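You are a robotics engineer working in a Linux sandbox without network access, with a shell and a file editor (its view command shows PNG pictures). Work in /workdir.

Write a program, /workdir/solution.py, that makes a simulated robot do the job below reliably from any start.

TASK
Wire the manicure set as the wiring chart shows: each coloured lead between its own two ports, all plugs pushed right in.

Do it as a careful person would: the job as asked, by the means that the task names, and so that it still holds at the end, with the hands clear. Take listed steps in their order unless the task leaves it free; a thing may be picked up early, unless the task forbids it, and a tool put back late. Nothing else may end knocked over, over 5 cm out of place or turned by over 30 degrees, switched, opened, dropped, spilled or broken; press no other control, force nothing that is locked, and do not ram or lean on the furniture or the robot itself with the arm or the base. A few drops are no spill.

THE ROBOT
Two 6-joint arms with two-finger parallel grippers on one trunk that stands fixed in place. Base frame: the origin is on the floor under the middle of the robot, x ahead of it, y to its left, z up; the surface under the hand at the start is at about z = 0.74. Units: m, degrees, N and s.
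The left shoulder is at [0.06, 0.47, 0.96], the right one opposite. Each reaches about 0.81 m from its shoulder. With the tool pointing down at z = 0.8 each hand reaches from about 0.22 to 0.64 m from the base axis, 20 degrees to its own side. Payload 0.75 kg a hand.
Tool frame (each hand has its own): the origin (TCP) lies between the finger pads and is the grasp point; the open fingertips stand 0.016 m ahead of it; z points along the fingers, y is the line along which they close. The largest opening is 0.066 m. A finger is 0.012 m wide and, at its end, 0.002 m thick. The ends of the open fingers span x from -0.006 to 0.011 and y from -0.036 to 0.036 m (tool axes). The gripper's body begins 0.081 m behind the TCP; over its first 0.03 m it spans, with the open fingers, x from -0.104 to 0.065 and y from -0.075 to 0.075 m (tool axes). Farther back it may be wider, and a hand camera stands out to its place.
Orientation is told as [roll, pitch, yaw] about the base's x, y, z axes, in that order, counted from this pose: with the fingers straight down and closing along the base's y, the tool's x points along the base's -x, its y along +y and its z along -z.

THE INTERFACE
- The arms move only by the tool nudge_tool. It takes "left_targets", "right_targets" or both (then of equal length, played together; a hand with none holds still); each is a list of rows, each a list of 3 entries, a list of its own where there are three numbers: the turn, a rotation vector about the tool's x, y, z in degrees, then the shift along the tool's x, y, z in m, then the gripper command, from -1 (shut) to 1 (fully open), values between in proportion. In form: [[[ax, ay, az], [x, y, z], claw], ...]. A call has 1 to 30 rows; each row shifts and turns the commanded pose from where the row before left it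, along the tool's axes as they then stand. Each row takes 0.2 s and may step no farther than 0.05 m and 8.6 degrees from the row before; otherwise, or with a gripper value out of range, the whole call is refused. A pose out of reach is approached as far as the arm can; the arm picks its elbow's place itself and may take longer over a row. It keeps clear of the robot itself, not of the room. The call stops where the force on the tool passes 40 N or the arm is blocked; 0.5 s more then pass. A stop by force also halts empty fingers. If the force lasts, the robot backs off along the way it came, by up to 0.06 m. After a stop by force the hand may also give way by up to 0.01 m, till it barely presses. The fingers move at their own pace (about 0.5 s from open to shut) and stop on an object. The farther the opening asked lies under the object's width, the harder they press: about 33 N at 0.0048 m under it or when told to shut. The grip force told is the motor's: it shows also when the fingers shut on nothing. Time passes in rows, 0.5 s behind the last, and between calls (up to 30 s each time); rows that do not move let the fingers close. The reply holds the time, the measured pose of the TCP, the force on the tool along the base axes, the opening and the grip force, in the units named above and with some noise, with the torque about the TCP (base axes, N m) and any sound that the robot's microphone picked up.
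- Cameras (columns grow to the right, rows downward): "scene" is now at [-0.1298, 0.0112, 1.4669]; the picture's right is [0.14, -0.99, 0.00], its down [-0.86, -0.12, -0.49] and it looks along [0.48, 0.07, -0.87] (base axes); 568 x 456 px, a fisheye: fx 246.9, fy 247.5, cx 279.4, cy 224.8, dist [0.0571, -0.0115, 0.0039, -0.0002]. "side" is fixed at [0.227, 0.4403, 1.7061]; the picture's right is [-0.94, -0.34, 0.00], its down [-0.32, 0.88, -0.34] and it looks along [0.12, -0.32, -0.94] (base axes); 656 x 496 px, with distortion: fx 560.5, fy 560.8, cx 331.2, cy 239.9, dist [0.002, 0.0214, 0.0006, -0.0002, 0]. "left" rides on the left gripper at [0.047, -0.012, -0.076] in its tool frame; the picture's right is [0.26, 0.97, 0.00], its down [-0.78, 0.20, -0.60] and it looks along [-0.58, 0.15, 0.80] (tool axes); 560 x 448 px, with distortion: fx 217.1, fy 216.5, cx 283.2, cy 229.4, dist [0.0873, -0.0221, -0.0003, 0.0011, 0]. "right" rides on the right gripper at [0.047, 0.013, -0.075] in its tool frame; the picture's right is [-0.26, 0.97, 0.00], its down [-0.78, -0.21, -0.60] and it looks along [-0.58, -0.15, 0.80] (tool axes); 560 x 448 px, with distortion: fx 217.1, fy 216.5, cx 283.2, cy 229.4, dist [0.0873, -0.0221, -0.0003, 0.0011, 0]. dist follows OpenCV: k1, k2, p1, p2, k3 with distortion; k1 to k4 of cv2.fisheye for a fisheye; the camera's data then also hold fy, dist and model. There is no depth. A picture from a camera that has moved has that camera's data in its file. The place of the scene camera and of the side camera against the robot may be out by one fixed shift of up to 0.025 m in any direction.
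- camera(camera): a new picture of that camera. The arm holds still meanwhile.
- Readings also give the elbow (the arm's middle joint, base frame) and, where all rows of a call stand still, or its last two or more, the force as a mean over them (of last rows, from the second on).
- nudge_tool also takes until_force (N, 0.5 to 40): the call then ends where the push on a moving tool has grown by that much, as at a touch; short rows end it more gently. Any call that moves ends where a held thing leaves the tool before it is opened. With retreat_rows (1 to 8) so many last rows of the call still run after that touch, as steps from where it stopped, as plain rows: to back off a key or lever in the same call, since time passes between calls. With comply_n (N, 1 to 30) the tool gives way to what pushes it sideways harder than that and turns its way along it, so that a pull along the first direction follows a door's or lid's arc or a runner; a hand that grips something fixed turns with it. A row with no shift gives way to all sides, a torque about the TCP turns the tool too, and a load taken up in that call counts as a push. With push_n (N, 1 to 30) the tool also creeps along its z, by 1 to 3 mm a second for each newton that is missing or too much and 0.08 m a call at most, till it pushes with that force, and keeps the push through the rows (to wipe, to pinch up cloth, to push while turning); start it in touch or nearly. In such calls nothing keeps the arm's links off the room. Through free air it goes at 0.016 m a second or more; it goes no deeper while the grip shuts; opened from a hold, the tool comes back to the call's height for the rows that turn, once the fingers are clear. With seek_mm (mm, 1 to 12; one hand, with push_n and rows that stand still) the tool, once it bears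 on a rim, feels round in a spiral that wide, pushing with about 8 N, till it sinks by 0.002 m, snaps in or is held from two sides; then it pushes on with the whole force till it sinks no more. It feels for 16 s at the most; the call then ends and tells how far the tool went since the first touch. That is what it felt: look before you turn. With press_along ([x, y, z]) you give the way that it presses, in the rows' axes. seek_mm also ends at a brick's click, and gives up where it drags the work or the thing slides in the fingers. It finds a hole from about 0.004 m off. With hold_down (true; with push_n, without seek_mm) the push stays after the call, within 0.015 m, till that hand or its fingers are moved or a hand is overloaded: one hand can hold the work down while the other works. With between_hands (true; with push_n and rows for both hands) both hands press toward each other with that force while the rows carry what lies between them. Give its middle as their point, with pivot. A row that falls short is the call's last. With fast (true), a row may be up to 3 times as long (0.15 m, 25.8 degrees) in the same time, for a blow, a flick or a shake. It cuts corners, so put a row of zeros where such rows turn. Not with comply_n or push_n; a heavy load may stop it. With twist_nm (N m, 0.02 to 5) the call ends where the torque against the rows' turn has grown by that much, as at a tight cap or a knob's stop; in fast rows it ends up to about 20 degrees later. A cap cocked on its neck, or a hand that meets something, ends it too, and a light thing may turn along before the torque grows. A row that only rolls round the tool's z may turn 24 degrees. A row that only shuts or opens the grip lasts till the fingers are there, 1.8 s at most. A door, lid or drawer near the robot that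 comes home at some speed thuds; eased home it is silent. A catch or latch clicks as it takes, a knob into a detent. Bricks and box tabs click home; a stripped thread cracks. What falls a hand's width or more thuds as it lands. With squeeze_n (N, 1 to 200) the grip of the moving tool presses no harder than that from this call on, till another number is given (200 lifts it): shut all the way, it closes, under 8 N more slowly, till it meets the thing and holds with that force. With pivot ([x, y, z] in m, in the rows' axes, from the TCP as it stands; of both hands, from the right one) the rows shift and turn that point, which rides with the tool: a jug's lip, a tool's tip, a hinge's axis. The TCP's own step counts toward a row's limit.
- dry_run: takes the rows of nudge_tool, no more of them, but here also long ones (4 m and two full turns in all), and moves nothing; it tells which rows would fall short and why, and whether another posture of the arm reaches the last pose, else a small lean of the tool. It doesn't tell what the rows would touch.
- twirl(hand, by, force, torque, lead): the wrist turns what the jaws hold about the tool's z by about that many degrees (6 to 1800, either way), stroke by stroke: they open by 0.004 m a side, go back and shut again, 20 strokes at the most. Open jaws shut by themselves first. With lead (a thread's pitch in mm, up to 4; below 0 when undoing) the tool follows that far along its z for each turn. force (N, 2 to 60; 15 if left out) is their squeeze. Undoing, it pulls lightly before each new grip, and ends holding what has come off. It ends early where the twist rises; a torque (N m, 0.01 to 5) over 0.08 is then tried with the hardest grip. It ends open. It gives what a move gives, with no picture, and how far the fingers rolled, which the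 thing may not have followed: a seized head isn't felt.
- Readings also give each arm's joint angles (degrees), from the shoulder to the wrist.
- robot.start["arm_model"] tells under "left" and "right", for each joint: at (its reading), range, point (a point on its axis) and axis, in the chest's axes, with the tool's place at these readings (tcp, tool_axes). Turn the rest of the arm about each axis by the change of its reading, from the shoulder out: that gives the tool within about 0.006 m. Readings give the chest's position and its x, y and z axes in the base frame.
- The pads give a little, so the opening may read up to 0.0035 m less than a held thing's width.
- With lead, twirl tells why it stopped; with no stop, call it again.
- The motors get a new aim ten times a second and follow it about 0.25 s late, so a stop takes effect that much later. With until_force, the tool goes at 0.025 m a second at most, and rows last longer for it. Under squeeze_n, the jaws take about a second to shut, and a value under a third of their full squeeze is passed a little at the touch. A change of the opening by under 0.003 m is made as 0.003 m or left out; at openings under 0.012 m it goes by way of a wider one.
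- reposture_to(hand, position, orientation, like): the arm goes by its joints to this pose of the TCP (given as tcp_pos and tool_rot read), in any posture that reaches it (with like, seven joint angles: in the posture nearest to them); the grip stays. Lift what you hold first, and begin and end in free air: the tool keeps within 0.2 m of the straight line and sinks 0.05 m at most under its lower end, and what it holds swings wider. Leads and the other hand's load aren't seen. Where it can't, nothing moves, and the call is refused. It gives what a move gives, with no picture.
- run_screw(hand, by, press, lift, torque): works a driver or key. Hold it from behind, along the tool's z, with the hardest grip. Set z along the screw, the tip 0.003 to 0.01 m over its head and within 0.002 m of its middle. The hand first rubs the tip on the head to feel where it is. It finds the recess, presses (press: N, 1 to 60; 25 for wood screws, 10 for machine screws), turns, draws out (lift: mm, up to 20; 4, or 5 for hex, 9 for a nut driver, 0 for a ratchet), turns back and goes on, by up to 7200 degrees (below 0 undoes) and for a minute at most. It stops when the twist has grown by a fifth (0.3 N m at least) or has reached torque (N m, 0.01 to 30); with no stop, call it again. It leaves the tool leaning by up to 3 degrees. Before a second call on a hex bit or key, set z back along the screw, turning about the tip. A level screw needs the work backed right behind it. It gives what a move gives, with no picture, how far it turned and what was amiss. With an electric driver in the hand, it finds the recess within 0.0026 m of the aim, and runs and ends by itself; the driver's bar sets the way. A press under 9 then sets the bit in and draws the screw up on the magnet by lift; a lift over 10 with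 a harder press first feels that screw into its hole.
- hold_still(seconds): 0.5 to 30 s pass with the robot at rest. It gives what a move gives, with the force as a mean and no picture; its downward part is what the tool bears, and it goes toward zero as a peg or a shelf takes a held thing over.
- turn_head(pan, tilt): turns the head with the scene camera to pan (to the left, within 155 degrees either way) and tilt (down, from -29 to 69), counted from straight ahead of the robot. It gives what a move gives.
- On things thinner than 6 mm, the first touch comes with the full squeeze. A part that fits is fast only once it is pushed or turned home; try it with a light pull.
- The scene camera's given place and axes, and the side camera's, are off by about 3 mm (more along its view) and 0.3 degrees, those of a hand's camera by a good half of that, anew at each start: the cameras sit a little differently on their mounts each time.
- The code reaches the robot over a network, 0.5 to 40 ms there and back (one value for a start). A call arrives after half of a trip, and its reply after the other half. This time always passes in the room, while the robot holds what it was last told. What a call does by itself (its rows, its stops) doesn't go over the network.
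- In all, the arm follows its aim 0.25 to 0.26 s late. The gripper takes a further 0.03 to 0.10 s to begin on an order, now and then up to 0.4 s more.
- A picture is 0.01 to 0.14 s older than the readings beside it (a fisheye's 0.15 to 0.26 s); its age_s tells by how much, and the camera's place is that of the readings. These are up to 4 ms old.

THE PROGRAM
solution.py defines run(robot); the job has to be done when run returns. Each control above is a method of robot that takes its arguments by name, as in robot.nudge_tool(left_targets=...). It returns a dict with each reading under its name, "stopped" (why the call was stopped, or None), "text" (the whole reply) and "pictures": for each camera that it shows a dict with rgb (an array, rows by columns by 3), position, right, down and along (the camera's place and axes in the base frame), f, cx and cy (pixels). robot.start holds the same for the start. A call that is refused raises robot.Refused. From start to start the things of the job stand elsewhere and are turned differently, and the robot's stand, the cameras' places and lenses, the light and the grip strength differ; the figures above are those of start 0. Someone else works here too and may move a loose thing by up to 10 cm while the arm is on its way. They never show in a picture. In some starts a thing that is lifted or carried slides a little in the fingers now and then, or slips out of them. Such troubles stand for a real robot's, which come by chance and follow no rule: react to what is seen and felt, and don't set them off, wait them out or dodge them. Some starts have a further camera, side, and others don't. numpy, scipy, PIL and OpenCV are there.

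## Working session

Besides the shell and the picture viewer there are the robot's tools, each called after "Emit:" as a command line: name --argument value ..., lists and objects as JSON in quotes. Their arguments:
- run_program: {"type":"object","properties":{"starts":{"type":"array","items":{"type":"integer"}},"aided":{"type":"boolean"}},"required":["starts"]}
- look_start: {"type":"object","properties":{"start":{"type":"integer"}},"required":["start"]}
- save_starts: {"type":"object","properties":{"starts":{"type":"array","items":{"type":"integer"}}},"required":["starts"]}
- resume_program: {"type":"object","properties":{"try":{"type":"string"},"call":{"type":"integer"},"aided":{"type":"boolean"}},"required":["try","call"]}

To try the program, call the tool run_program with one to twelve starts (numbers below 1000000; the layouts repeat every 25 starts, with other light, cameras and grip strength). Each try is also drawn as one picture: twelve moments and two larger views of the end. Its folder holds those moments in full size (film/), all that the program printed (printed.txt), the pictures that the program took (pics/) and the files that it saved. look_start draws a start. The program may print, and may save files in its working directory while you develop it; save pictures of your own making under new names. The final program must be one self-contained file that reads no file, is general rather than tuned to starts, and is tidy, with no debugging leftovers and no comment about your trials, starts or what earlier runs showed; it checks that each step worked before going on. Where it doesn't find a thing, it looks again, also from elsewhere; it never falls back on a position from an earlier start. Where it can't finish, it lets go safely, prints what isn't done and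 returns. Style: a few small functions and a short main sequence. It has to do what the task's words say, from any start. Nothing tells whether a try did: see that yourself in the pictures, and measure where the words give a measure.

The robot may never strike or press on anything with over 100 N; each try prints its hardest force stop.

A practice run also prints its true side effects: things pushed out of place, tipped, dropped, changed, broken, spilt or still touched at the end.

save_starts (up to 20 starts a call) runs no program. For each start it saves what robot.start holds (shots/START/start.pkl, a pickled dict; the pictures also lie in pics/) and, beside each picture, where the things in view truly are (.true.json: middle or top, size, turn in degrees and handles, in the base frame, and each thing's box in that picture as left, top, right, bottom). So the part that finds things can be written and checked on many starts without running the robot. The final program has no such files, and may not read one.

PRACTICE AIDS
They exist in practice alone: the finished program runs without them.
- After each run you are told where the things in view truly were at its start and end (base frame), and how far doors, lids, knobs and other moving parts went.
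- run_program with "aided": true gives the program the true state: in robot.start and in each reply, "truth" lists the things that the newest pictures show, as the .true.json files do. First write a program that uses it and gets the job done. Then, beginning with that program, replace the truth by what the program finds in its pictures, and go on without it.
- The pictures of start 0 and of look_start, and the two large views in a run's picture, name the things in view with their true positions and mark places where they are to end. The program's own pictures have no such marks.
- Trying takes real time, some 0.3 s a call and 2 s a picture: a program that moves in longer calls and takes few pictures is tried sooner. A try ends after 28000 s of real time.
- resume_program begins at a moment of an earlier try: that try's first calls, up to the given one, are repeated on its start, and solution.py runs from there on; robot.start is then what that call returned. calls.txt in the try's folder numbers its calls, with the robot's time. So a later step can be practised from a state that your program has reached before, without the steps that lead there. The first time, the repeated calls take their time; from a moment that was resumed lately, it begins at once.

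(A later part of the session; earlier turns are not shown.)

```bash
cd /workdir && sed -n 1,420p solution.py
```

```text
"""Wires the manicure set: finds each lead's plugs, carries them to their ports and pushes them home."""
from collections import Counter
from contextlib import suppress
from functools import lru_cache
from itertools import product

import cv2
import numpy as np
from scipy.optimize import least_squares
from scipy.spatial.transform import Rotation

TABLE = 0.74
UP = np.array([0.0, 0.0, 1.0])
TOOL_DOWN = np.diag([-1.0, 1.0, -1.0])


class Trouble(Exception):
    """A step did not work."""


# ---------------------------------------------------------------- geometry

def unit(v):
    return v / np.linalg.norm(v, axis=-1, keepdims=True)


def turn(vector):
    return Rotation.from_rotvec(vector).as_matrix()


def turn_of(matrix):
    return Rotation.from_matrix(matrix).as_rotvec()


def heading(yaw):
    return np.array([np.cos(yaw), np.sin(yaw), 0.0])


def yaw_of(v):
    return np.arctan2(v[1], v[0])


def pose(axes, origin):
    matrix = np.eye(4)
    matrix[:3, :3], matrix[:3, 3] = axes, origin
    return matrix


def carry(matrix, points):
    return np.asarray(points) @ matrix[:3, :3].T + matrix[:3, 3]


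def moved(matrix, step):
    """The pose shifted by step[:3] and turned by step[3:], both in its own axes."""
    return matrix @ pose(turn(step[3:]), step[:3])


def shifted(matrix, offset):
    return pose(matrix[:3, :3], matrix[:3, 3] + offset)


def distance(one, other):
    return np.linalg.norm(one[:3, 3] - other[:3, 3])


def step_between(start, end):
    relative = np.linalg.inv(start) @ end
    return np.r_[relative[:3, 3], turn_of(relative[:3, :3])]


class View:
    """One picture with its lens, its camera's pose, and the colour casts that this camera has shown so far."""

    def __init__(self, picture, casts=None):
        self.rgb, self.casts = picture["rgb"], [] if casts is None else casts
        self.grey = self.rgb[..., 1].astype(np.float32)
        axes = np.array([picture["right"], picture["down"], picture["along"]]).T
        self.pose = pose(Rotation.from_matrix(axes).as_matrix(), picture["position"])
        self.focal = np.array([picture["f"], picture.get("fy", picture["f"])])
        self.centre = np.array([picture["cx"], picture["cy"]])
        self.dist = np.array(picture.get("dist", np.zeros(5)), float)
        self.fisheye = picture.get("model") == "fisheye"
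        self.free = np.ones(self.grey.shape, np.uint8)

    def pixels(self, points):
        """Pixels of points given in the camera's own axes."""
        depth = np.maximum(points[..., 2], 1e-4)
        x, y, d = points[..., 0] / depth, points[..., 1] / depth, self.dist
        if self.fisheye:
            radius = np.hypot(x, y) + 1e-12
            a = np.arctan(radius)
            k = a * (1 + d[0] * a ** 2 + d[1] * a ** 4 + d[2] * a ** 6 + d[3] * a ** 8) / radius
            return np.stack([x * k, y * k], -1) * self.focal + self.centre
        r2 = np.minimum(x * x + y * y, 3.5)
        k = 1 + d[0] * r2 + d[1] * r2 ** 2 + d[4] * r2 ** 3
        bent = [x * k + 2 * d[2] * x * y + d[3] * (r2 + 2 * x * x), y * k + d[2] * (r2 + 2 * y * y) + 2 * d[3] * x * y]
        return np.stack(bent, -1) * self.focal + self.centre

    def project(self, points):
        return self.pixels(carry(np.linalg.inv(self.pose), points))

    def sample(self, image, points):
        """The image's values at a grid of points given in the base frame."""
        at = self.project(points).astype(np.float32)
        return cv2.remap(image, at[..., 0], at[..., 1], cv2.INTER_LINEAR)


# ---------------------------------------------------------------- the units' front faces
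# Face axes: to the right, up, and out towards the robot, from the middle of the lower edge.

PORT_HEIGHT, RING_RADIUS, HOLE_RADIUS = 0.036, 0.009, 0.0035
# Lettering in mm: baseline, height, and where one letter gives way to the next, counted from the word's middle.
WORDS = {
    "POWER": (53.4, 9.0, [-23.4, -15.4, -6.1, 6.4, 14.5, 23.3]),
    "MOTOR": (53.3, 9.2, [-23.6, -13.4, -3.3, 4.2, 14.3, 23.7]),
    "FAN": (50.6, 13.6, [-18.0, -8.6, 5.2, 17.9]),
    "LAMP": (51.6, 12.1, [-23.1, -13.8, -1.3, 12.1, 23.5]),
    "DRILL": (51.8, 11.4, [-23.4, -12.0, -0.3, 3.9, 14.1, 23.9]),
    "NAIL LAMP": (3.0, 13.6, [-30.9, -23.2, -14.9, -11.2, -3.8, -1.3, 4.4, 12.7, 22.6, 30.6]),
    "DUST EXTRACTOR": (3.2, 12.7, [-49.5, -41.5, -33.5, -26.3, -19.7, -16.1, -10.3, -2.8, 3.8, 11.4, 18.9, 26.9, 33.0, 41.5, 49.4]),
    "POWER HUB": (3.5, 12.7, [-34.2, -27.1, -19.0, -7.7, -1.5, 6.3, 9.7, 17.9, 26.4, 34.5]),
    "DRILL CONTROL": (3.1, 12.8, [-43.7, -35.6, -27.8, -24.2, -17.7, -10.9, -8.9, -0.9, 7.5, 15.2, 21.9, 29.3, 37.8, 44.5]),
    "HANDPIECE DOCK": (5.4, 9.2, [-35.8, -30.0, -24.1, -18.7, -12.5, -7.1, -4.7, -0.3, 5.7, 10.3, 12.6, 18.5, 24.3, 30.1, 35.6]),
}
STROKE = {"label": 0.14, "name": 0.115}
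GAP = {"label": 0.13, "name": 0.125}
# The ports from left to right, as the chart has them too: unit, label, place along the face.
PORTS = [("NAIL LAMP", "POWER", 0.05), ("DUST EXTRACTOR", "POWER", 0.035),
         ("POWER HUB", "FAN", -0.06), ("POWER HUB", "LAMP", 0.0), ("POWER HUB", "DRILL", 0.06),
         ("DRILL CONTROL", "POWER", -0.04), ("DRILL CONTROL", "MOTOR", 0.04), ("HANDPIECE DOCK", "MOTOR", 0.0)]
DARK_INK = ("NAIL LAMP", "DUST EXTRACTOR")
CELL = 0.0005


@lru_cache(None)
def glyph(letter, stroke):
    """A letter's ink, 100 pixels each way, with a blank border."""
    ink = np.zeros((200, 200), np.uint8)
    cv2.putText(ink, letter, (25, 160), cv2.FONT_HERSHEY_SIMPLEX, 4, 255, round(110 * stroke))
    x, y, w, h = cv2.boundingRect(ink) if ink.any() else (0, 0, 1, 1)
    return np.pad(cv2.resize(ink[y:y + h, x:x + w], (100, 100)), 1).astype(np.float32) / 255


def word_ink(text, kind, u, v, blur):
    """The blurred ink of a word on a regular grid of places, in mm."""
    baseline, height, edges = WORDS[text]
    fine_u, fine_v = np.meshgrid(np.arange(u.min() - 6, u.max() + 6, 0.125), np.arange(v.min() - 6, v.max() + 6, 0.125))
    ink, gap = 0, GAP[kind] * height
    for letter, left, right in zip(text, edges, edges[1:]):
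        across = (fine_u - left - gap / 2) / (right - left - gap) * 100 + 0.5
        down = (baseline + height - fine_v) / height * 100 + 0.5
        ink = ink + cv2.remap(glyph(letter, STROKE[kind]), np.float32(across), np.float32(down), cv2.INTER_LINEAR)
    return cv2.GaussianBlur(ink, (0, 0), blur * 8)[48::4, 48::4][:u.shape[0], :u.shape[1]]


@lru_cache(None)
def face_marks(name, blur):
    """Each word and ring of a face as a grid of points with its blurred layers of ink."""
    marks, labels = [], [(label, place) for owner, label, place in PORTS if owner == name]
    for text, place in labels + [(name, 0.0)]:
        baseline, height, edges = WORDS[text]
        u, v = np.meshgrid(np.arange(edges[0] - 1.5, edges[-1] + 1.5, 0.5), baseline + np.arange(-1.5, height + 2, 0.5))
        ink = word_ink(text, "name" if text == name else "label", u, v, blur)
        marks.append((np.stack([u / 1e3 + place, v / 1e3, 0 * u], -1), [-ink if name in DARK_INK else ink]))
    for _, place in labels:
        u, v = np.meshgrid(*[np.arange(-0.012, 0.0121, CELL)] * 2)
        hole, ring = (1 / (1 + np.exp((np.hypot(u, v) - r) * 1700 / blur)) for r in (HOLE_RADIUS, RING_RADIUS))
        marks.append((np.stack([u + place, v + PORT_HEIGHT, 0 * u], -1), [-hole, ring]))
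    return marks


def mark_equations(view, face, points, layers, blur):
    """Normal equations for the face's pose from one mark, and how well the mark matches."""
    world = carry(face, points)
    seen = view.sample(view.free * np.float32(1), world) > 0.99
    grey = view.sample(view.grey, world)
    if blur > 0.7:
        sigma = np.sqrt(blur ** 2 - 0.7 ** 2) / (1e3 * CELL)
        grey = cv2.GaussianBlur(grey * seen, (0, 0), sigma) / (cv2.GaussianBlur(np.float32(seen), (0, 0), sigma) + 1e-6)
    if seen.sum() < 150 or layers[0][seen].std() + layers[-1][seen].std() < 0.12:
        return None
    spots, grey = points[seen], grey[seen]
    offset = (spots[:, :2] - spots[:, :2].mean(0)) * 100
    shading = np.c_[np.ones(len(spots)), offset, offset[:, 0] ** 2]
    basis = np.c_[np.array([layer[seen] for layer in layers]).T, shading]
    fit = np.linalg.lstsq(basis, grey, rcond=None)[0]
    residual = grey - basis @ fit
    unexplained = grey - shading @ np.linalg.lstsq(shading, grey, rcond=None)[0]
    match = np.sqrt(max(0, 1 - residual.var() / (unexplained.var() + 1))) * (fit[0] > 0 or len(layers) > 1)
    dv, du = (slope[seen] / CELL for slope in np.gradient(sum(a * layer for a, layer in zip(fit, layers))))
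    sight = spots - carry(np.linalg.inv(face), view.pose[:3, 3])
    slope = np.c_[du, dv, -(du * sight[:, 0] + dv * sight[:, 1]) / sight[:, 2]]
    jacobian = -np.c_[slope, np.cross(spots, slope)]
    jacobian -= basis @ np.linalg.lstsq(basis, jacobian, rcond=None)[0]
    noise = residual.var() + 1
    weight = match ** 4 / (1 + residual ** 2 / (4 * noise)) / (noise * 25 * blur ** 2)
    return jacobian.T * weight @ jacobian, jacobian.T * weight @ residual, match, seen.sum()


def align_face(view, name, face, prior, stiffness, blurs=(2.5, 2.5, 2.5, 1.5, 1.5, 1.5, 0.8, 0.8, 0.8, 0.8)):
    """Refines a face's pose in one picture. Gives the pose, its information, the match and the area seen."""
    for blur in blurs:
        parts = [mark_equations(view, face, *mark, blur) for mark in face_marks(name, blur)]
        parts = [part for part in parts if part]
        if not parts:
            return face, stiffness, 0.0, 0.0
        information = stiffness + sum(part[0] for part in parts)
        pull = sum(part[1] for part in parts) + stiffness @ step_between(face, prior)
        face = moved(face, np.linalg.solve(information, pull))
    area = sum(part[3] for part in parts)
    return face, information, sum(part[2] * part[3] for part in parts) / area, area * CELL ** 2


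def detail(image, seen):
    """The strokes in a picture of 1 mm cells, without its shading."""
    fine, coarse = (cv2.GaussianBlur(image * seen, (0, 0), s) / (cv2.GaussianBlur(seen, (0, 0), s) + 1e-6) for s in (0.9, 3))
    return np.float32((fine - coarse) * seen)


@lru_cache(None)
def face_template(name):
    ink, support = np.zeros((2, 70, 201), np.float32)
    for points, layers in face_marks(name, 0.8):
        columns, rows = (np.round(points[..., :2] * 1e3).astype(int) + [100, 0]).T
        ink[rows, columns] = (layers[0] + sum(layers[1:]) * (0.0 if name in DARK_INK else 0.8)).T
        support[rows, columns] = 1
    return detail(ink, support), support


def face_guesses(view, name, guess, reach, twist):
    """The best places for a face round a guess, by correlation at several depths and slants."""
    ink, support = face_template(name)
    margin, found = round(reach * 1e3), []
    u, v = np.meshgrid(np.arange(-100 - margin, 101 + margin), np.arange(-margin, 70 + margin))
    grid, eye = np.stack([u, v, 0 * u], -1) / 1e3, carry(np.linalg.inv(guess), view.pose[:3, 3])
    pivot = pose(np.eye(3), [np.clip(eye[0], -0.06, 0.06), PORT_HEIGHT, 0])
    slants = np.arange(-twist, twist + 0.01, 0.05)
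    for depth, yaw, roll in product(np.linspace(-reach, reach, 2 * round(reach / 0.01) + 1) * 0.8, slants, slants):
        plane = moved(guess @ pivot, np.r_[depth * unit(eye - pivot[:3, 3]), 0, yaw, roll]) @ np.linalg.inv(pivot)
        at = view.project(carry(plane, grid[::5, ::5])).astype(np.float32)
        at = cv2.remap(at, np.float32(u - u[0, 0]) / 5, np.float32(v - v[0, 0]) / 5, cv2.INTER_LINEAR, borderValue=(-999, -999))
        seen = cv2.remap(view.free, at, None, cv2.INTER_NEAREST).astype(np.float32)
        strokes = detail(np.log(cv2.remap(view.grey, at, None, cv2.INTER_LINEAR) + 10), seen)
        strokes /= np.sqrt(cv2.GaussianBlur(strokes ** 2, (0, 0), 4) + 0.03 ** 2)
        agreement, own, other = (cv2.matchTemplate(a, b, cv2.TM_CCORR)
                                 for a, b in ((strokes, ink), (seen, ink ** 2), (strokes ** 2, support)))
        score = agreement / np.sqrt((own + 2) * (other + 50)) * np.maximum(own, 0) ** 0.15
        _, best, _, (column, row) = cv2.minMaxLoc(score)
        found.append((best, moved(plane, np.r_[column - margin, row - margin, 0, 0, 0, 0] / 1e3)))
    return [face for _, face in sorted(found, key=lambda item: -item[0])]


def find_face(view, name, guess, reach, twist=0.05):
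    """A face's pose in one picture and its match, from a guess that may be out by reach."""
    stiffness = np.diag(1 / np.array([reach, reach, reach, 0.05, twist + 0.02, twist + 0.02]) ** 2)
    best = guess, 0.0, 0.0
    for start in face_guesses(view, name, guess, reach, twist)[:3]:
        face, _, match, area = align_face(view, name, start, guess, stiffness, (1.5, 1.5, 1.5, 0.8, 0.8, 0.8))
        best = max(best, (face, match, area), key=lambda fit: fit[1])
        if match > 0.8:
            break
    return best


# ---------------------------------------------------------------- colours and plugs
# Plug axes: x towards the pin, from the middle of the body.

WOOD = np.array([0.25, -0.38])
# Log red/green and log blue/green, counted from the wood's.
CHROMA = {"yellow": (-0.03, -0.7), "green": (-0.65, -0.25), "red": (0.85, 0.25), "blue": (-0.55, 0.72),
          "pink": (0.13, 0.33), "purple": (0.15, 0.72), "neutral": (-0.2, 0.33), "wood": (0.0, 0.0)}
LEADS = {"yellow": (0.3, 0.7, -1), "green": (-0.8, 1, -0.2), "red": (1, -1, 0), "blue": (-1, 0, 1)}
PLUG_RADIUS, BODY_END, PIN_TIP = 0.007, 0.014, 0.024
MAP_CELL = 0.002
PLUG_PARTS = [[(BODY_END, 0.0068), (0.0, 0.0069), (-BODY_END, 0.0069)], [(-BODY_END, 0.00395), (-0.025, 0.00255)]]


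@lru_cache(4)
def chroma(view):
    smooth = np.log(cv2.GaussianBlur(np.float32(view.rgb), (0, 0), 0.6) + 4)
    ratios = np.float32(smooth[..., ::2] - smooth[..., 1:2] - WOOD)
    x, y = np.mgrid[0.3:0.52:0.004, -0.35:0.65:0.004]
    table = view.sample(np.dstack([ratios, view.grey * view.free]), np.dstack([x, y, 0 * x + TABLE])).reshape(-1, 3)
    wood = table[(np.linalg.norm(table[:, :2], axis=1) < 0.45) & (table[:, 2] > 60), :2]
    if len(wood) > 100:
        view.casts.append(np.median(wood, axis=0))
    return ratios - np.median(view.casts, axis=0) if view.casts else ratios


@lru_cache(8)
def tint(view, colour):
    """How much each pixel has of a lead's colour, from 0 to 1."""
    base, slack = ("neutral", 0.45) if colour == "blue" and not view.fisheye else ("wood", 0.2)
    way, offset = np.subtract(CHROMA[colour], CHROMA[base]), chroma(view) - CHROMA[base]
    along = offset @ way / (way @ way)
    aside = np.abs(offset @ unit(np.array([-way[1], way[0]])))
    fitting = np.clip(3 - 2 * aside / (0.08 + slack * np.abs(along)), 0, 1)
    return np.float32(np.clip((along - 0.2) / 0.6, 0, 1) * fitting * np.clip(view.rgb.max(-1) / 15 - 1, 0, 1))


def hide_leads(view):
    """Masks the leads in a picture, but not their dim reflections."""
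    bright = view.rgb.max(-1)
    for coloured in (tint(view, colour) > 0.6 for colour in LEADS):
        if coloured.any():
            coloured &= bright > 0.45 * np.median(bright[coloured])
            view.free[cv2.dilate(cv2.erode(np.uint8(coloured), np.ones((2, 2))), np.ones((5, 5))) > 0] = 0


def plug_outline(view, plug):
    """Points on the plug's outline in its own axes, and the outward directions in the picture."""
    points, normals, angles = [], [], np.linspace(0, 2 * np.pi, 36, endpoint=False)
    for part in PLUG_PARTS:
        rims = np.concatenate([np.c_[x + 0 * angles, r * np.cos(angles), r * np.sin(angles)] for x, r in part])
        flat = view.project(carry(plug, rims))
        hull = cv2.convexHull(np.float32(flat), returnPoints=False)[:, 0]
        hull = np.r_[hull, hull[0]]
        run = np.r_[0, np.cumsum(np.linalg.norm(np.diff(flat[hull], axis=0), axis=1))]
        spaced = np.linspace(0, run[-1], 80 if len(part) > 2 else 40, endpoint=False)
        points.append(np.stack([np.interp(spaced, run, c) for c in rims[hull].T], -1))
        line = view.project(carry(plug, points[-1]))
        normals.append(unit(np.roll(line, -1, 0) - np.roll(line, 1, 0))[:, ::-1] * [1, -1])
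    return np.concatenate(points), np.concatenate(normals)


def colour_edges(view, colour, places, normals, reach):
    """How far out from each place the lead's colour ends, in pixels, and whether it does so clearly."""
    steps = np.arange(-reach - 3, reach + 3.1, 0.5)
    at = np.float32(places[:, None] + normals[:, None] * steps[:, None])
    contrast = cv2.GaussianBlur(np.float32(view.rgb @ np.array(LEADS[colour], float)), (0, 0), 0.7)
    contrast, share = (cv2.remap(image, at[..., 0], at[..., 1], cv2.INTER_LINEAR) for image in (contrast, tint(view, colour)))
    fall = contrast[:, 5:-7] - contrast[:, 7:-5]
    clear = (share[:, 2:-10] > 0.45) & (share[:, 12:] < 0.4) & (fall > 2)
    best = np.clip(np.argmax(fall * clear, axis=1), 1, fall.shape[1] - 2)
    before, peak, after = (fall[np.arange(len(best)), best + i] for i in (-1, 0, 1))
    fraction = np.clip((before - after) / np.minimum(2 * (before + after - 2 * peak), -1e-3), -1, 1)
    return steps[6 + best] + fraction / 2, clear[np.arange(len(best)), best] & (peak >= np.maximum(before, after))


def fit_plug(view, colour, prior, spread, hidden=None):
    """Refines a plug's pose in one picture. Gives the pose and the share of its outline that was found."""
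    plug = prior
    for reach in (9, 9, 6, 4, 3, 2, 2, 2):
        points, normals = plug_outline(view, plug)
        places = view.project(carry(plug, points))
        offsets, clear = colour_edges(view, colour, places, normals, reach)
        if hidden:
            clear &= ~hidden(points)
        nudged = [view.project(carry(moved(plug, step), points)) for step in np.eye(6) * 1e-5]
        jacobian = ((np.array(nudged) - places) * normals).sum(-1).T / 1e-5
        weight = clear / (1 + (offsets / (0.25 * reach)) ** 2) / (0.5 * reach) ** 2
        stiffness = np.diag(1 / np.asarray(spread) ** 2)
        pull = jacobian.T * weight @ offsets + stiffness @ step_between(plug, prior)
        plug = moved(plug, np.linalg.solve(jacobian.T * weight @ jacobian + stiffness, pull))
    return plug, np.mean(clear & (np.abs(offsets) < 1))


def table_grid(middle, reach):
    x, y = np.meshgrid(*[np.arange(m - r, m + r, MAP_CELL) for m, r in zip(middle, reach)], indexing="ij")
    return np.stack([x, y, 0 * x + middle[2]], -1)


def correlate(image, pattern):
    return cv2.filter2D(np.float32(image), -1, np.float32(pattern), borderType=cv2.BORDER_CONSTANT)


@lru_cache(None)
def plug_patterns():
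    """For each heading, what a lying plug looks like from above: a coloured body and tail with bare sides."""
    x, y = np.mgrid[-20:21, -20:21] * MAP_CELL
    patterns = {}
    for yaw in np.radians(np.arange(-180, 180, 7.5)):
        along, across = x * np.cos(yaw) + y * np.sin(yaw), np.abs(y * np.cos(yaw) - x * np.sin(yaw))
        body = (np.abs(along) < BODY_END) & (np.abs(across - 0.004) < 0.0022)
        tail = (np.abs(along + 0.025) < 0.011) & (across < 0.0025)
        nose = (np.abs(along - 0.026) < 0.006) & (across < 0.007)
        sides = (np.abs(along + 0.005) < 0.028) & (across < 0.016) & (across > np.where(along < -0.02, 0.006, 0.01))
        parts = zip((body, tail, nose, sides), (0.85, 0.2, -0.4, -0.7))
        patterns[yaw] = cv2.GaussianBlur(np.float32(sum(weight * part / part.sum() for part, weight in parts)), (0, 0), 0.6)
    return patterns


def lying_plugs(view, colour, middle, reach):
    """Plugs of a colour on the table round a place, as (score, pose), the clearest first."""
    grid = table_grid(middle, np.add(reach, 0.04))
    share = view.sample(tint(view, colour) * view.free, grid)
    scores = np.array([correlate(share, pattern) for pattern in plug_patterns().values()])
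    best, found = scores.max(0) * (np.abs(grid - middle)[..., :2] <= reach).all(-1), []
    while best.max() > 0.3:
        at = np.unravel_index(best.argmax(), best.shape)
        yaw = list(plug_patterns())[scores[:, at[0], at[1]].argmax()]
        found.append((best[at], pose(turn(UP * yaw), grid[at])))
        best[np.linalg.norm(grid - grid[at] + 0.008 * heading(yaw), axis=-1) < 0.03] = 0
    return found


# ---------------------------------------------------------------- the arms

JOINTS = [0, 1, 3, 4, 5, 6]
# A joint rests behind its command by its sag, and by its friction against the way that it last moved.
SAG = np.radians([0.0, -0.35, 0.07, 0.0, 0.0, 0.0])
FRICTION = np.radians([0.17, 1.15, 0.56, 0.15, 0.26, 0.17])
STIFFNESS = np.array([250.0, 270.0, 255.0, 115.0, 260.0, 100.0])
OPEN, WIDE, AJAR, NARROW, SHUT = 1.0, 0.4, 0.0, -0.34, -1.0
# Where the right hand's fingers stand in its picture, round a plug and wide open. The left hand's is the mirror image.
FINGERS = {0.0126: [[(381, 448), (291, 186), (293, 172), (420, 190), (495, 193), (560, 240), (900, 448)],
                    [(268, 448), (274, 243), (266, 183), (160, 257), (20, 305), (0, 380), (0, 448)]],
           0.066: [[(503, 448), (350, 183), (350, 153), (560, 155), (640, 155), (720, 160), (900, 448)],
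                   [(185, 448), (226, 214), (213, 189), (55, 266), (-110, 305), (-130, 380), (0, 448)]]}
# A held plug shows how far the camera sits to one side; the fingers move by this many pixels for each metre of that.
FINGER_PIXELS = 3300


def tool_axes(yaw, tilt, roll):
    """The fingers lean forward by tilt along the heading yaw, and roll about that heading."""
    return Rotation.from_euler("ZXY", [yaw, roll, -tilt]).as_matrix() @ TOOL_DOWN


class Arm:
    """An arm that truly stands off by a shift, with a bias in each joint. Only told and aim are as the robot has them."""
```

```bash
cd /workdir && sed -n 420,860p solution.py
```

```text
    """An arm that truly stands off by a shift, with a bias in each joint. Only told and aim are as the robot has them."""

    def __init__(self, robot, side):
        model = robot.start["arm_model"][side]
        chest = np.array(robot.start["chest position"])
        self.robot, self.side, self.sign = robot, side, 1 if side == "left" else -1
        self.zero = np.radians(model["at"])[JOINTS]
        self.limits = np.radians(model["range"])[JOINTS].T
        self.points = np.array(model["point"])[JOINTS] + chest
        self.axes = unit(np.array(model["axis"])[JOINTS])
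        self.tool = pose(turn(turn_of(np.array(model["tool_axes"]).T)), model["tcp"] + chest)
        self.shift, self.bias, self.way, self.claw = np.zeros(3), np.zeros(6), np.zeros(6), OPEN
        self.read(robot.start)
        self.aim, self.held, self.origin, self.misses, self.casts = self.told, np.eye(4), None, Counter(), []
        self.eye = carry(np.linalg.inv(self.told), robot.start["pictures"][side]["position"])

    def read(self, reply):
        axes = Rotation.from_euler("xyz", reply[self.side + "_tool_rot"], degrees=True).as_matrix() @ TOOL_DOWN
        self.reply, self.told = reply, pose(axes, reply[self.side + "_tcp_pos"])
        readings = np.radians(reply[self.side + "_joint angles"])[JOINTS]
        self.joints = self.solve(shifted(self.told, self.shift), readings)[0] + self.bias
        self.pose = self.forward(self.joints)[0]
        self.opening = reply[self.side + "_opening"]

    def holds_plug(self):
        return self.claw == SHUT and 0.01 < self.opening < 0.0138

    def forward(self, joints):
        """The tool's pose and Jacobian at these joint angles."""
        link, axes, points = pose(np.eye(3), self.shift), [], []
        for axis, point, spin in zip(self.axes, self.points, turn(self.axes * (joints - self.zero)[:, None])):
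            axes.append(link[:3, :3] @ axis)
            points.append(carry(link, point))
            link = link @ pose(spin, point - spin @ point)
        tool = link @ self.tool
        return tool, np.c_[np.cross(axes, tool[:3, 3] - points), axes].T

    def as_told(self, joints):
        return shifted(self.forward(joints - self.bias)[0], -self.shift)

    def solve(self, target, joints):
        """The joint angles for a pose, starting from the given ones, and whether they reach it."""
        for _ in range(40):
            tool, jacobian = self.forward(joints)
            error = np.r_[target[:3, 3] - tool[:3, 3], turn_of(target[:3, :3] @ tool[:3, :3].T)]
            if np.abs(error).max() < 1e-5:
                return joints, True
            step = np.linalg.solve(jacobian.T @ jacobian + 1e-5 * np.eye(6), jacobian.T @ error)
            joints = joints + step / max(1, np.abs(step).max() / 0.4)
        return joints, False

    def posture(self, target):
        """The joint angles for a pose with the elbow up and the wrist bent down, or None."""
        azimuth = yaw_of(target[:3, 3] - 0.15 * target[:3, 2] - self.points[1])
        spin = (azimuth - yaw_of(np.cross(target[:3, 1], UP)) + np.pi) % (2 * np.pi) - np.pi
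        joints, reached = self.solve(target, np.array([-self.sign * azimuth, 0.5, 1.5, 0.0, 0.8, -self.sign * spin]))
        within = ((joints > self.limits[0] + 0.05) & (joints < self.limits[1] - 0.05)).all()
        return joints if reached and within and joints[4] > 0.15 else None

    def send(self, commands, **options):
        """Commands a run of joint angles. Tells whether it ran to its end."""
        rows, last = [], self.aim
        for joints in commands:
            aim = self.as_told(joints)
            step = step_between(last, aim)
            count = int(max(np.linalg.norm(step[:3]) / 0.045, np.linalg.norm(step[3:]) / 0.14)) + 1
            for share in np.arange(count, 0, -1):
                step = step_between(last, aim) / share
                rows.append([np.degrees(step[3:]).round(5).tolist(), step[:3].round(7).tolist(), self.claw])
                last = moved(last, step)
        for first in range(0, len(rows), 30):
            self.read(self.robot.nudge_tool(**{self.side + "_targets": rows[first:first + 30]}, **options))
            if self.reply["stopped"] or "out of reach" in self.reply["text"]:
                self.aim, self.way = self.told, np.zeros(6)
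                return False
        self.aim = last
        return True

    def lag(self):
        return SAG + self.way * FRICTION

    def go(self, *targets, pace=0.025):
        """Moves through the targets in straight lines, allowing for each joint's sag and friction."""
        joints, here, commands = self.joints, self.pose, []
        for target in targets:
            first, end = joints, self.posture(target) if joints[4] > 0 else None
            end = self.solve(target, joints)[0] if end is None else end
            count = int(max(distance(target, here) / pace, np.abs(end - first).max() / (4 * pace))) + 1
            for share in np.arange(1, count + 1) / count:
                between = first + share * (end - first)
                place = here[:3, 3] + share * (target[:3, 3] - here[:3, 3])
                wanted = self.solve(pose(self.forward(between)[0][:3, :3], place), between)[0]
                joints, self.way = wanted, np.where(np.abs(wanted - joints) > 0.001, np.sign(wanted - joints), self.way)
                commands.append(joints + self.lag())
            here = target
        return self.send(commands)

    def right_wrist(self):
        """Turns the forearm back over if the wrist has come to be bent the other way."""
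        joints = self.posture(self.pose)
        if self.joints[4] < 0 and joints is not None:
            self.read(self.robot.reposture_to(hand=self.side, like=np.insert(np.degrees(joints), 2, 0).tolist(),
                                              position=self.reply[self.side + "_tcp_pos"], orientation=self.reply[self.side + "_tool_rot"]))
            self.aim, self.way = self.told, np.zeros(6)

    def creep(self, target):
        """Moves slowly through free air, and learns from where the arm stops what its command truly is."""
        if self.go(target, pace=0.01):
            self.aim = moved(self.aim, 0.7 * step_between(self.aim, self.as_told(self.joints + self.lag())))

    def grip(self, claw):
        """Stops pressing on whatever the hand touches, and moves the fingers."""
        self.claw, self.way = claw, np.zeros(6)
        if not self.send([self.joints + self.lag()] * 3):
            self.send([self.joints] * 2)

    def look(self):
        return self.mask(View(self.robot.camera(camera=self.side)["pictures"][self.side], self.casts))

    def mask(self, view):
        view.pose = self.pose @ np.linalg.inv(self.told) @ view.pose
        (near, narrow), (far, wide) = FINGERS.items()
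        for outline in narrow + (self.opening - near) / (far - near) * np.subtract(wide, narrow):
            outline[:, 0] = view.centre[0] - self.sign * (outline[:, 0] - view.centre[0]) + FINGER_PIXELS * self.held[1, 3]
            cv2.fillPoly(view.free, [np.int32(outline)], 0)
        return view


# ---------------------------------------------------------------- the overview

# Width, height, and the colour of the front: its chroma and its log brightness against the wood.
UNITS = {"NAIL LAMP": (0.19, 0.152, (-0.14, 0.25, 0.2)), "DUST EXTRACTOR": (0.17, 0.087, (0.14, 0.33, -0.2)),
         "POWER HUB": (0.19, 0.086, (-0.01, 0.08, -1.2)), "DRILL CONTROL": (0.15, 0.101, (0.06, 0.58, -0.8)),
         "HANDPIECE DOCK": (0.08, 0.076, (-0.15, 0.27, -0.28))}
FOOT = 0.004
HEAD_POSES = [(5, 52), (15, 44), (-5, 58)]
# Where the chart draws the ports, from the first to the last.
CHART_PLACES = np.array([0, 0.272, 0.433, 0.522, 0.607, 0.744, 0.854, 1])
# How each ink on the chart departs from the paper, in log red/green and log blue/green.
INKS = {"yellow": (0.065, -0.22), "green": (-0.085, -0.14), "red": (0.25, -0.03), "blue": (-0.055, 0.1)}


def find_units(view):
    """The rough pose of each unit's face that shows, from left to right, from where its colour begins behind the bare wood."""
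    grid = table_grid(np.array([0.54, 0.15, TABLE]), (0.2, 0.7))
    bright = np.log(view.sample(view.grey, grid) + 4)
    colours = np.dstack([view.sample(chroma(view), grid), bright - np.median(bright[:40, 150:-150])])
    kinds = np.array([(0, 0, -0.1)] + [colour for _, _, colour in UNITS.values()])
    nearest = np.linalg.norm((colours[:, :, None] - kinds) * [1, 1, 0.3], axis=-1).argmin(-1)
    x, y = np.mgrid[-60:61, -60:61] * MAP_CELL
    faces, vacant = {}, np.ones(nearest.shape, bool)
    for kind, (name, (width, _, _)) in enumerate(UNITS.items(), 1):
        best, own = 1.2, cv2.morphologyEx(np.uint8(nearest == kind), cv2.MORPH_OPEN, np.ones((1, 5)))
        own = cv2.morphologyEx(own, cv2.MORPH_CLOSE, np.ones((1, 21)))
        for yaw in np.radians(np.arange(-24, 25, 3)):
            behind, beside = x * np.cos(yaw) + y * np.sin(yaw), np.abs(y * np.cos(yaw) - x * np.sin(yaw)) - width / 2
            front, wood = ((np.abs(behind - side * 0.012) < 0.012) & (beside < 0) for side in (1, -1))
            flanks = (np.abs(behind - 0.006) < 0.006) & (np.abs(beside - 0.007) < 0.007)
            score = (correlate(own, front / front.sum() - 0.5 * flanks / flanks.sum())
                     + correlate(nearest == 0, wood / wood.sum())) * vacant
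            if score.max() > best:
                best, place = score.max(), grid.reshape(-1, 3)[score.argmax()]
                faces[name] = pose(np.c_[-heading(yaw + np.pi / 2), UP, -heading(yaw)], place + FOOT * UP)
        if name in faces:
            vacant &= grid[..., 1] < faces[name][1, 3] - width / 2
    return faces


def overview(robot, faces, attempt):
    """A picture of the scene, from another head pose at each attempt. Sets the faces of the units that show in it."""
    pan, tilt = HEAD_POSES[attempt % len(HEAD_POSES)]
    robot.turn_head(pan=pan, tilt=tilt)
    view = View(robot.camera(camera="scene")["pictures"]["scene"])
    faces.update(find_units(view))
    return view


def read_chart(view, faces):
    """The lead's colour for each port, from the upright strokes on the chart behind the hub, or None."""
    left, up = np.meshgrid(np.arange(0.35, -0.35, -0.002), np.arange(0.08, 0.32, 0.002))
    sheet = view.sample(np.float32(view.rgb), faces["POWER HUB"][:3, 3] + np.dstack([0.2 + up / 4, left, up]))
    sheet = np.log(cv2.blur(sheet, (1, 13)) + 4)
    ink, inks = sheet - cv2.morphologyEx(sheet, cv2.MORPH_CLOSE, np.ones((1, 21))), np.array(list(INKS.values()))
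    along = cv2.blur(ink[..., ::2] - ink[..., 1:2], (3, 1)) @ unit(inks).T
    kind = along.argmax(-1)
    combs = np.array([np.rint(first + CHART_PLACES * width) for width in range(120, 190) for first in range(350 - width)], int)
    strokes = np.clip(along.max(-1) / np.linalg.norm(inks, axis=1)[kind], 0, 1.5)[:, combs]
    row, comb = np.unravel_index(strokes.prod(-1).argmax(), strokes.shape[:2])
    wiring = [list(INKS)[index] for index in kind[row, combs[comb]]]
    return wiring if strokes[row, comb].min() > 0.25 and all(wiring.count(colour) == 2 for colour in INKS) else None


def in_front(plug, faces):
    places = [(carry(np.linalg.inv(face), plug[:3, 3]), UNITS[name][0]) for name, face in faces.items()]
    return all(out > 0.008 or abs(across) > width / 2 + 0.025 for (across, _, out), width in places)


def loose_plugs(view, faces, colour):
    """The plugs of a colour that seem to lie in front of the units, the likeliest first."""
    found = lying_plugs(view, colour, np.array([0.42, 0.05, TABLE + PLUG_RADIUS]), (0.24, 0.7))
    return [plug for _, plug in found if in_front(plug, faces)]


def first_distinct(plugs, count):
    """The first few of these sightings that are not of one plug, from left to right."""
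    kept = []
    for plug in plugs:
        if all(distance(plug, other) > 0.032 for other in kept):
            kept.append(plug)
    return sorted(kept[:count], key=lambda plug: -plug[1, 3])


def loop_side(plug, other):
    """-1 if the lead from a lying plug to its other plug loops round to the left, else 1."""
    return -1 if carry(np.linalg.inv(plug) @ other, [-0.1, 0, 0])[1] > 0.001 else 1


def clutter(view, spot, colours):
    """How much of the table round a plug's place is covered by these leads."""
    x, y = np.mgrid[-0.04:0.04:MAP_CELL, -0.024:0.024:MAP_CELL]
    return sum(view.sample(tint(view, colour), carry(spot, np.dstack([x, y, 0 * x]))).mean() for colour in colours)


# ---------------------------------------------------------------- choosing an arm and a way to hold it

PAD = np.array([0.0025, 0.0, 0.0112])
HOLD_AT, PIN_LENGTH = -0.004, PIN_TIP - BODY_END
TILTS = np.radians([12, 18, 24, 30])
RELAY_STRAIN = 4
# Points along the edges of the fingers, the gripper's body, its camera and its bracket, in the tool's axes.
HAND = np.array([(x, share * y, z) for share in np.linspace(-1, 1, 7) for x, y, z in [
    (-0.026, 0.045, -0.044), (0.03, 0.045, -0.044), (-0.03, 0.075, -0.081), (0.03, 0.075, -0.081),
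    (0.07, 0.03, -0.06), (-0.065, 0.03, -0.09), (-0.104, 0.03, -0.09), (-0.104, 0.03, -0.125)]])


def planned_grip(tilt):
    """Where a well-held plug sits, in the tool's axes."""
    axes = tool_axes(0, tilt, 0).T
    return pose(axes, PAD - HOLD_AT * axes[:, 0])


def hand_for(plug, roll, grip):
    return moved(plug, np.r_[0, 0, 0, roll, 0, 0]) @ np.linalg.inv(grip)


def socket(face, place, gap):
    """The pose of a plug whose pin is still gap away from a port."""
    tip = carry(face, [place, PORT_HEIGHT, 0]) + gap * unit(face[:3, 2] * [1, 1, 0])
    return pose(np.c_[-face[:3, 2], -face[:3, 0], face[:3, 1]], tip + PIN_TIP * face[:3, 2])


def spot_before(faces, port, aside, gap):
    """The pose of a plug that lies on the table before a port, so far to its right."""
    name, _, place = port
    spot = socket(faces[name], place, gap)
    return shifted(spot, [0, -aside, TABLE + PLUG_RADIUS - spot[2, 3]])


def pin_offset(face, place, plug):
    """Where the pin's tip is from the port: to the right, up and out."""
    return carry(np.linalg.inv(face) @ plug, [PIN_TIP, 0, 0]) - [place, PORT_HEIGHT, 0]


def clearance(hand, faces):
    points = carry(hand, HAND)
    room = points[:, 2].min() - TABLE - 0.015
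    for name, face in faces.items():
        width, height, _ = UNITS[name]
        across, up, out = carry(np.linalg.inv(face), points).T
        room = min(room, np.max([np.abs(across) - width / 2, up + FOOT - height, out], axis=0).min())
    return room


def strain(arm, hand, faces, bend, room=0.006):
    """How awkward a pose is: the elbow straighter than bend, the wrist nearly straight, the hand short of room."""
    joints = arm.posture(hand)
    if joints is None or joints[2] < 0.7:
        return np.inf
    shortfall = np.array([bend - joints[2], 0.45 - joints[4], room - clearance(hand, faces)])
    return (np.maximum(shortfall / [0.3, 0.12, 0.005], 0) ** 2).sum()


def roll_at_port(arm, faces, port, grip):
    """The least strain of plugging in with this grip, and the roll that gives it."""
    name, _, place = port
    return min((sum(strain(arm, hand_for(socket(faces[name], place, gap), roll, grip), faces, bend)
                    for gap, bend in ((0.05, 1.0), (-PIN_LENGTH, 1.5))) + (roll / 0.7) ** 2, roll)
               for roll in -arm.sign * np.radians(np.arange(-10, 41, 10)))


def drawn_back(arm, plug):
    """The way up from a lying plug, slanted so that the joints keep their direction as the hand comes down."""
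    return UP - 0.25 * unit((plug[:3, 3] - arm.points[1]) * [1, 1, 0]) - 0.15 * plug[:3, 0]


def roll_at_table(arm, faces, plug, tilt):
    """The least strain of taking a lying plug with this tilt, and the roll that gives it."""
    hands = {roll: hand_for(plug, roll, planned_grip(tilt)) for roll in np.radians([0, -7, 7, -14, 14, -21, 21])}
    return min((max(strain(arm, shifted(hand, height * drawn_back(arm, plug)), faces, 0.9, 0.01) for height in (0, 0.06))
                + (roll / 0.12) ** 2, roll) for roll, hand in hands.items())


def easiest(ways, what):
    """The (arm, tilt) of the least strain."""
    way = min(ways, key=ways.get)
    if ways[way] > 40:
        raise Trouble(f"the {what} is out of reach")
    return way


def ways_to_port(arms, faces, port):
    """The strain of plugging in, for each (arm, tilt)."""
    return {(arm, tilt): roll_at_port(arm, faces, port, planned_grip(tilt))[0] + ((tilt - 0.33) / 0.2) ** 2 + 4 * arm.misses[port]
            for arm, tilt in product(arms, TILTS)}


def ways_to_plug(arms, faces, plug):
    """The strain of taking a lying plug, for each (arm, tilt)."""
    return {(arm, tilt): roll_at_table(arm, faces, plug, tilt)[0] + ((tilt - 0.25) / 0.5) ** 2
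            for arm, tilt in product(arms, [*np.radians([-12, 0]), *TILTS])}


def route(arms, faces, to_port, plug):
    """The (arm, tilt) that takes a plug and the one that plugs it in. Where they differ, it is laid down between."""
    to_plug = ways_to_plug(arms, faces, plug)
    direct = {way: to_port[way] + to_plug[way] for way in to_port}
    taker, plugger = easiest(to_plug, "plug"), easiest(to_port, "port")
    if min(direct.values()) < to_plug[taker] + to_port[plugger] + RELAY_STRAIN:
        return (min(direct, key=direct.get),) * 2
    return taker, plugger


def as_planned(arm, faces, tilt, guess, plug):
    """Whether a plug lies so nearly as guessed that the way chosen for taking it still suits."""
    expected, actual = (roll_at_table(arm, faces, lying, tilt)[0] for lying in (guess, plug))
    return distance(guess, plug) < 0.035 and guess[:3, 0] @ plug[:3, 0] > 0.9 and actual < expected + 1.5


def lifting_ends(arm, view, faces, colour, plugs, liking):
    """A lead's plugs, each with the side that it loops to, the best to lift it by first. The liking favours its left end."""
    def trouble(end):
        plug, side = end
        return min(ways_to_plug([arm], faces, plug).values()) + 40 * clutter(view, plug, set(LEADS) - {colour}) - liking * side

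    return sorted(((plug, loop_side(plug, other)) for plug, other in zip(plugs, plugs[::-1])), key=trouble)


def free_spot(view, faces, port, ways, aside, leeway):
    """A place on the table about so far to the right of a port, clear of leads, that all these ways reach."""
    def trouble(choice):
        spot = spot_before(faces, port, aside + choice[0] * leeway, choice[1])
        reach = sum(roll_at_table(arm, faces, spot, tilt)[0] for arm, tilt in ways)
        return reach + 40 * clutter(view, spot, LEADS) + choice[0] ** 2 + (choice[1] / 0.12) ** 2

    share, gap = min(product(np.linspace(-1.25, 1.25, 11), (0.05, 0.08, 0.11, 0.14)), key=trouble)
    return spot_before(faces, port, aside + share * leeway, gap)


# ---------------------------------------------------------------- learning how the joints are misread

# Where the hand stands before a face (to the right, up, out) and how it is held (yaw, tilt, roll), for the left arm.
SURVEY = [((0.0, 0.11, 0.11), (0, 15, 0)), ((-0.05, 0.09, 0.09), (-20, 15, 0)), ((0.0, 0.08, 0.07), (0, 20, -25)),
          ((0.05, 0.09, 0.1), (20, 15, 0)), ((0.0, 0.09, 0.16), (0, 32, 0))]
# How far off the joints, the arm's place and the face's heading are likely to be.
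TRIM_SPREAD = np.r_[np.radians([0.6, 0.6, 0.7, 4, 4, 4]), 0.03, 0.03, 0.007, 0.06]


def trim(arm, sightings, rough):
    """Sets the arm's bias and shift so that its sightings of a face agree with the overview. Gives the face."""
    def misfits(x):
        face = moved(rough, [0, 0, 0, 0, x[9], 0])
        steps = [step_between(face, shifted(arm.forward(joints + x[:6])[0], x[6:9] - arm.shift) @ seen) for joints, seen in sightings]
        return np.r_[(steps / np.repeat([0.001, 0.01], 3)).ravel(), x / TRIM_SPREAD]

    x = least_squares(misfits, np.zeros(10), loss="soft_l1", x_scale=0.01).x
    arm.bias, arm.shift = x[:6], x[6:9]
    arm.read(arm.reply)
    return moved(rough, [0, 0, 0, 0, x[9], 0])


def calibrate(arm, faces, name):
    """Looks at one face from several sides. Tells whether it was made out often enough."""
    face, sightings = faces[name], []
    for place, angles in SURVEY:
        yaw, tilt, roll = np.radians(angles) * [arm.sign, 1, arm.sign]
        hand = pose(tool_axes(yaw_of(-face[:3, 2]) + yaw, tilt, roll), carry(face, np.multiply(place, [arm.sign, 1, 1])))
        if strain(arm, hand, faces, 0.8) > 4:
            continue
        arm.go(hand, pace=0.04)
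        view = arm.look()
        hide_leads(view)
        for reach, twist in ((0.03, 0.05), (0.07, 0.25)):
            found, match, area = find_face(view, name, face, reach, twist)
            if match > 0.8 and area > 0.001:
                sightings.append((arm.joints - arm.bias, np.linalg.inv(arm.pose) @ found))
                face = trim(arm, sightings, faces[name])
                break
    return len(sightings) > 2


# ---------------------------------------------------------------- taking a plug and laying it down

CARRY_HEIGHT, HOIST_HEIGHT = 0.055, 0.4
# How far behind the hand the free end of a hoisted lead hangs.
OVERHANG = 0.06


def park(arm):
    rest = pose(TOOL_DOWN, [0.28, 0.5 * arm.sign, 0.93])
    if distance(arm.pose, rest) > 0.03:
        arm.claw = OPEN
        arm.go(shifted(arm.pose, max(0.86 - arm.pose[2, 3], 0) * UP), rest, pace=0.04)
    arm.right_wrist()


def expected_grip(arm, tilt):
    """The planned grip, as far to one side as the camera last saw a plug between the fingers."""
    return shifted(planned_grip(tilt), [0, arm.held[1, 3], 0])


def hover(arm, faces, plug, tilt, height):
    """The hand's pose at a height over a lying plug."""
    cost, roll = roll_at_table(arm, faces, plug, tilt)
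    if cost > 40:
        raise Trouble("the plug is out of reach")
    return shifted(hand_for(plug, roll, expected_grip(arm, tilt)), height * drawn_back(arm, plug))


def outlined_plugs(view, faces, colour, middle, reach):
    """The lying plugs round a place whose outlines a hand's camera makes out, the nearest first."""
    found = [shifted(plug, (TABLE + PLUG_RADIUS - plug[2, 3]) * UP)
             for score, plug in lying_plugs(view, colour, middle[:3, 3], (reach, reach)) if score > 0.45]
    fits = [fit_plug(view, colour, plug, [0.01, 0.01, 0.002, 0.01, 0.04, 0.15]) for plug in found]
    return sorted((plug for plug, share in fits if share > 0.3 and in_front(plug, faces)), key=lambda plug: distance(plug, middle))


def scan_table(arms, faces, port, colour):
    """The plugs that the hands' cameras find on the table on both sides of a port."""
    plugs = []
    for aside in (-0.24, -0.08, 0.08, 0.24):
        spot = spot_before(faces, port, aside, 0.16)
```

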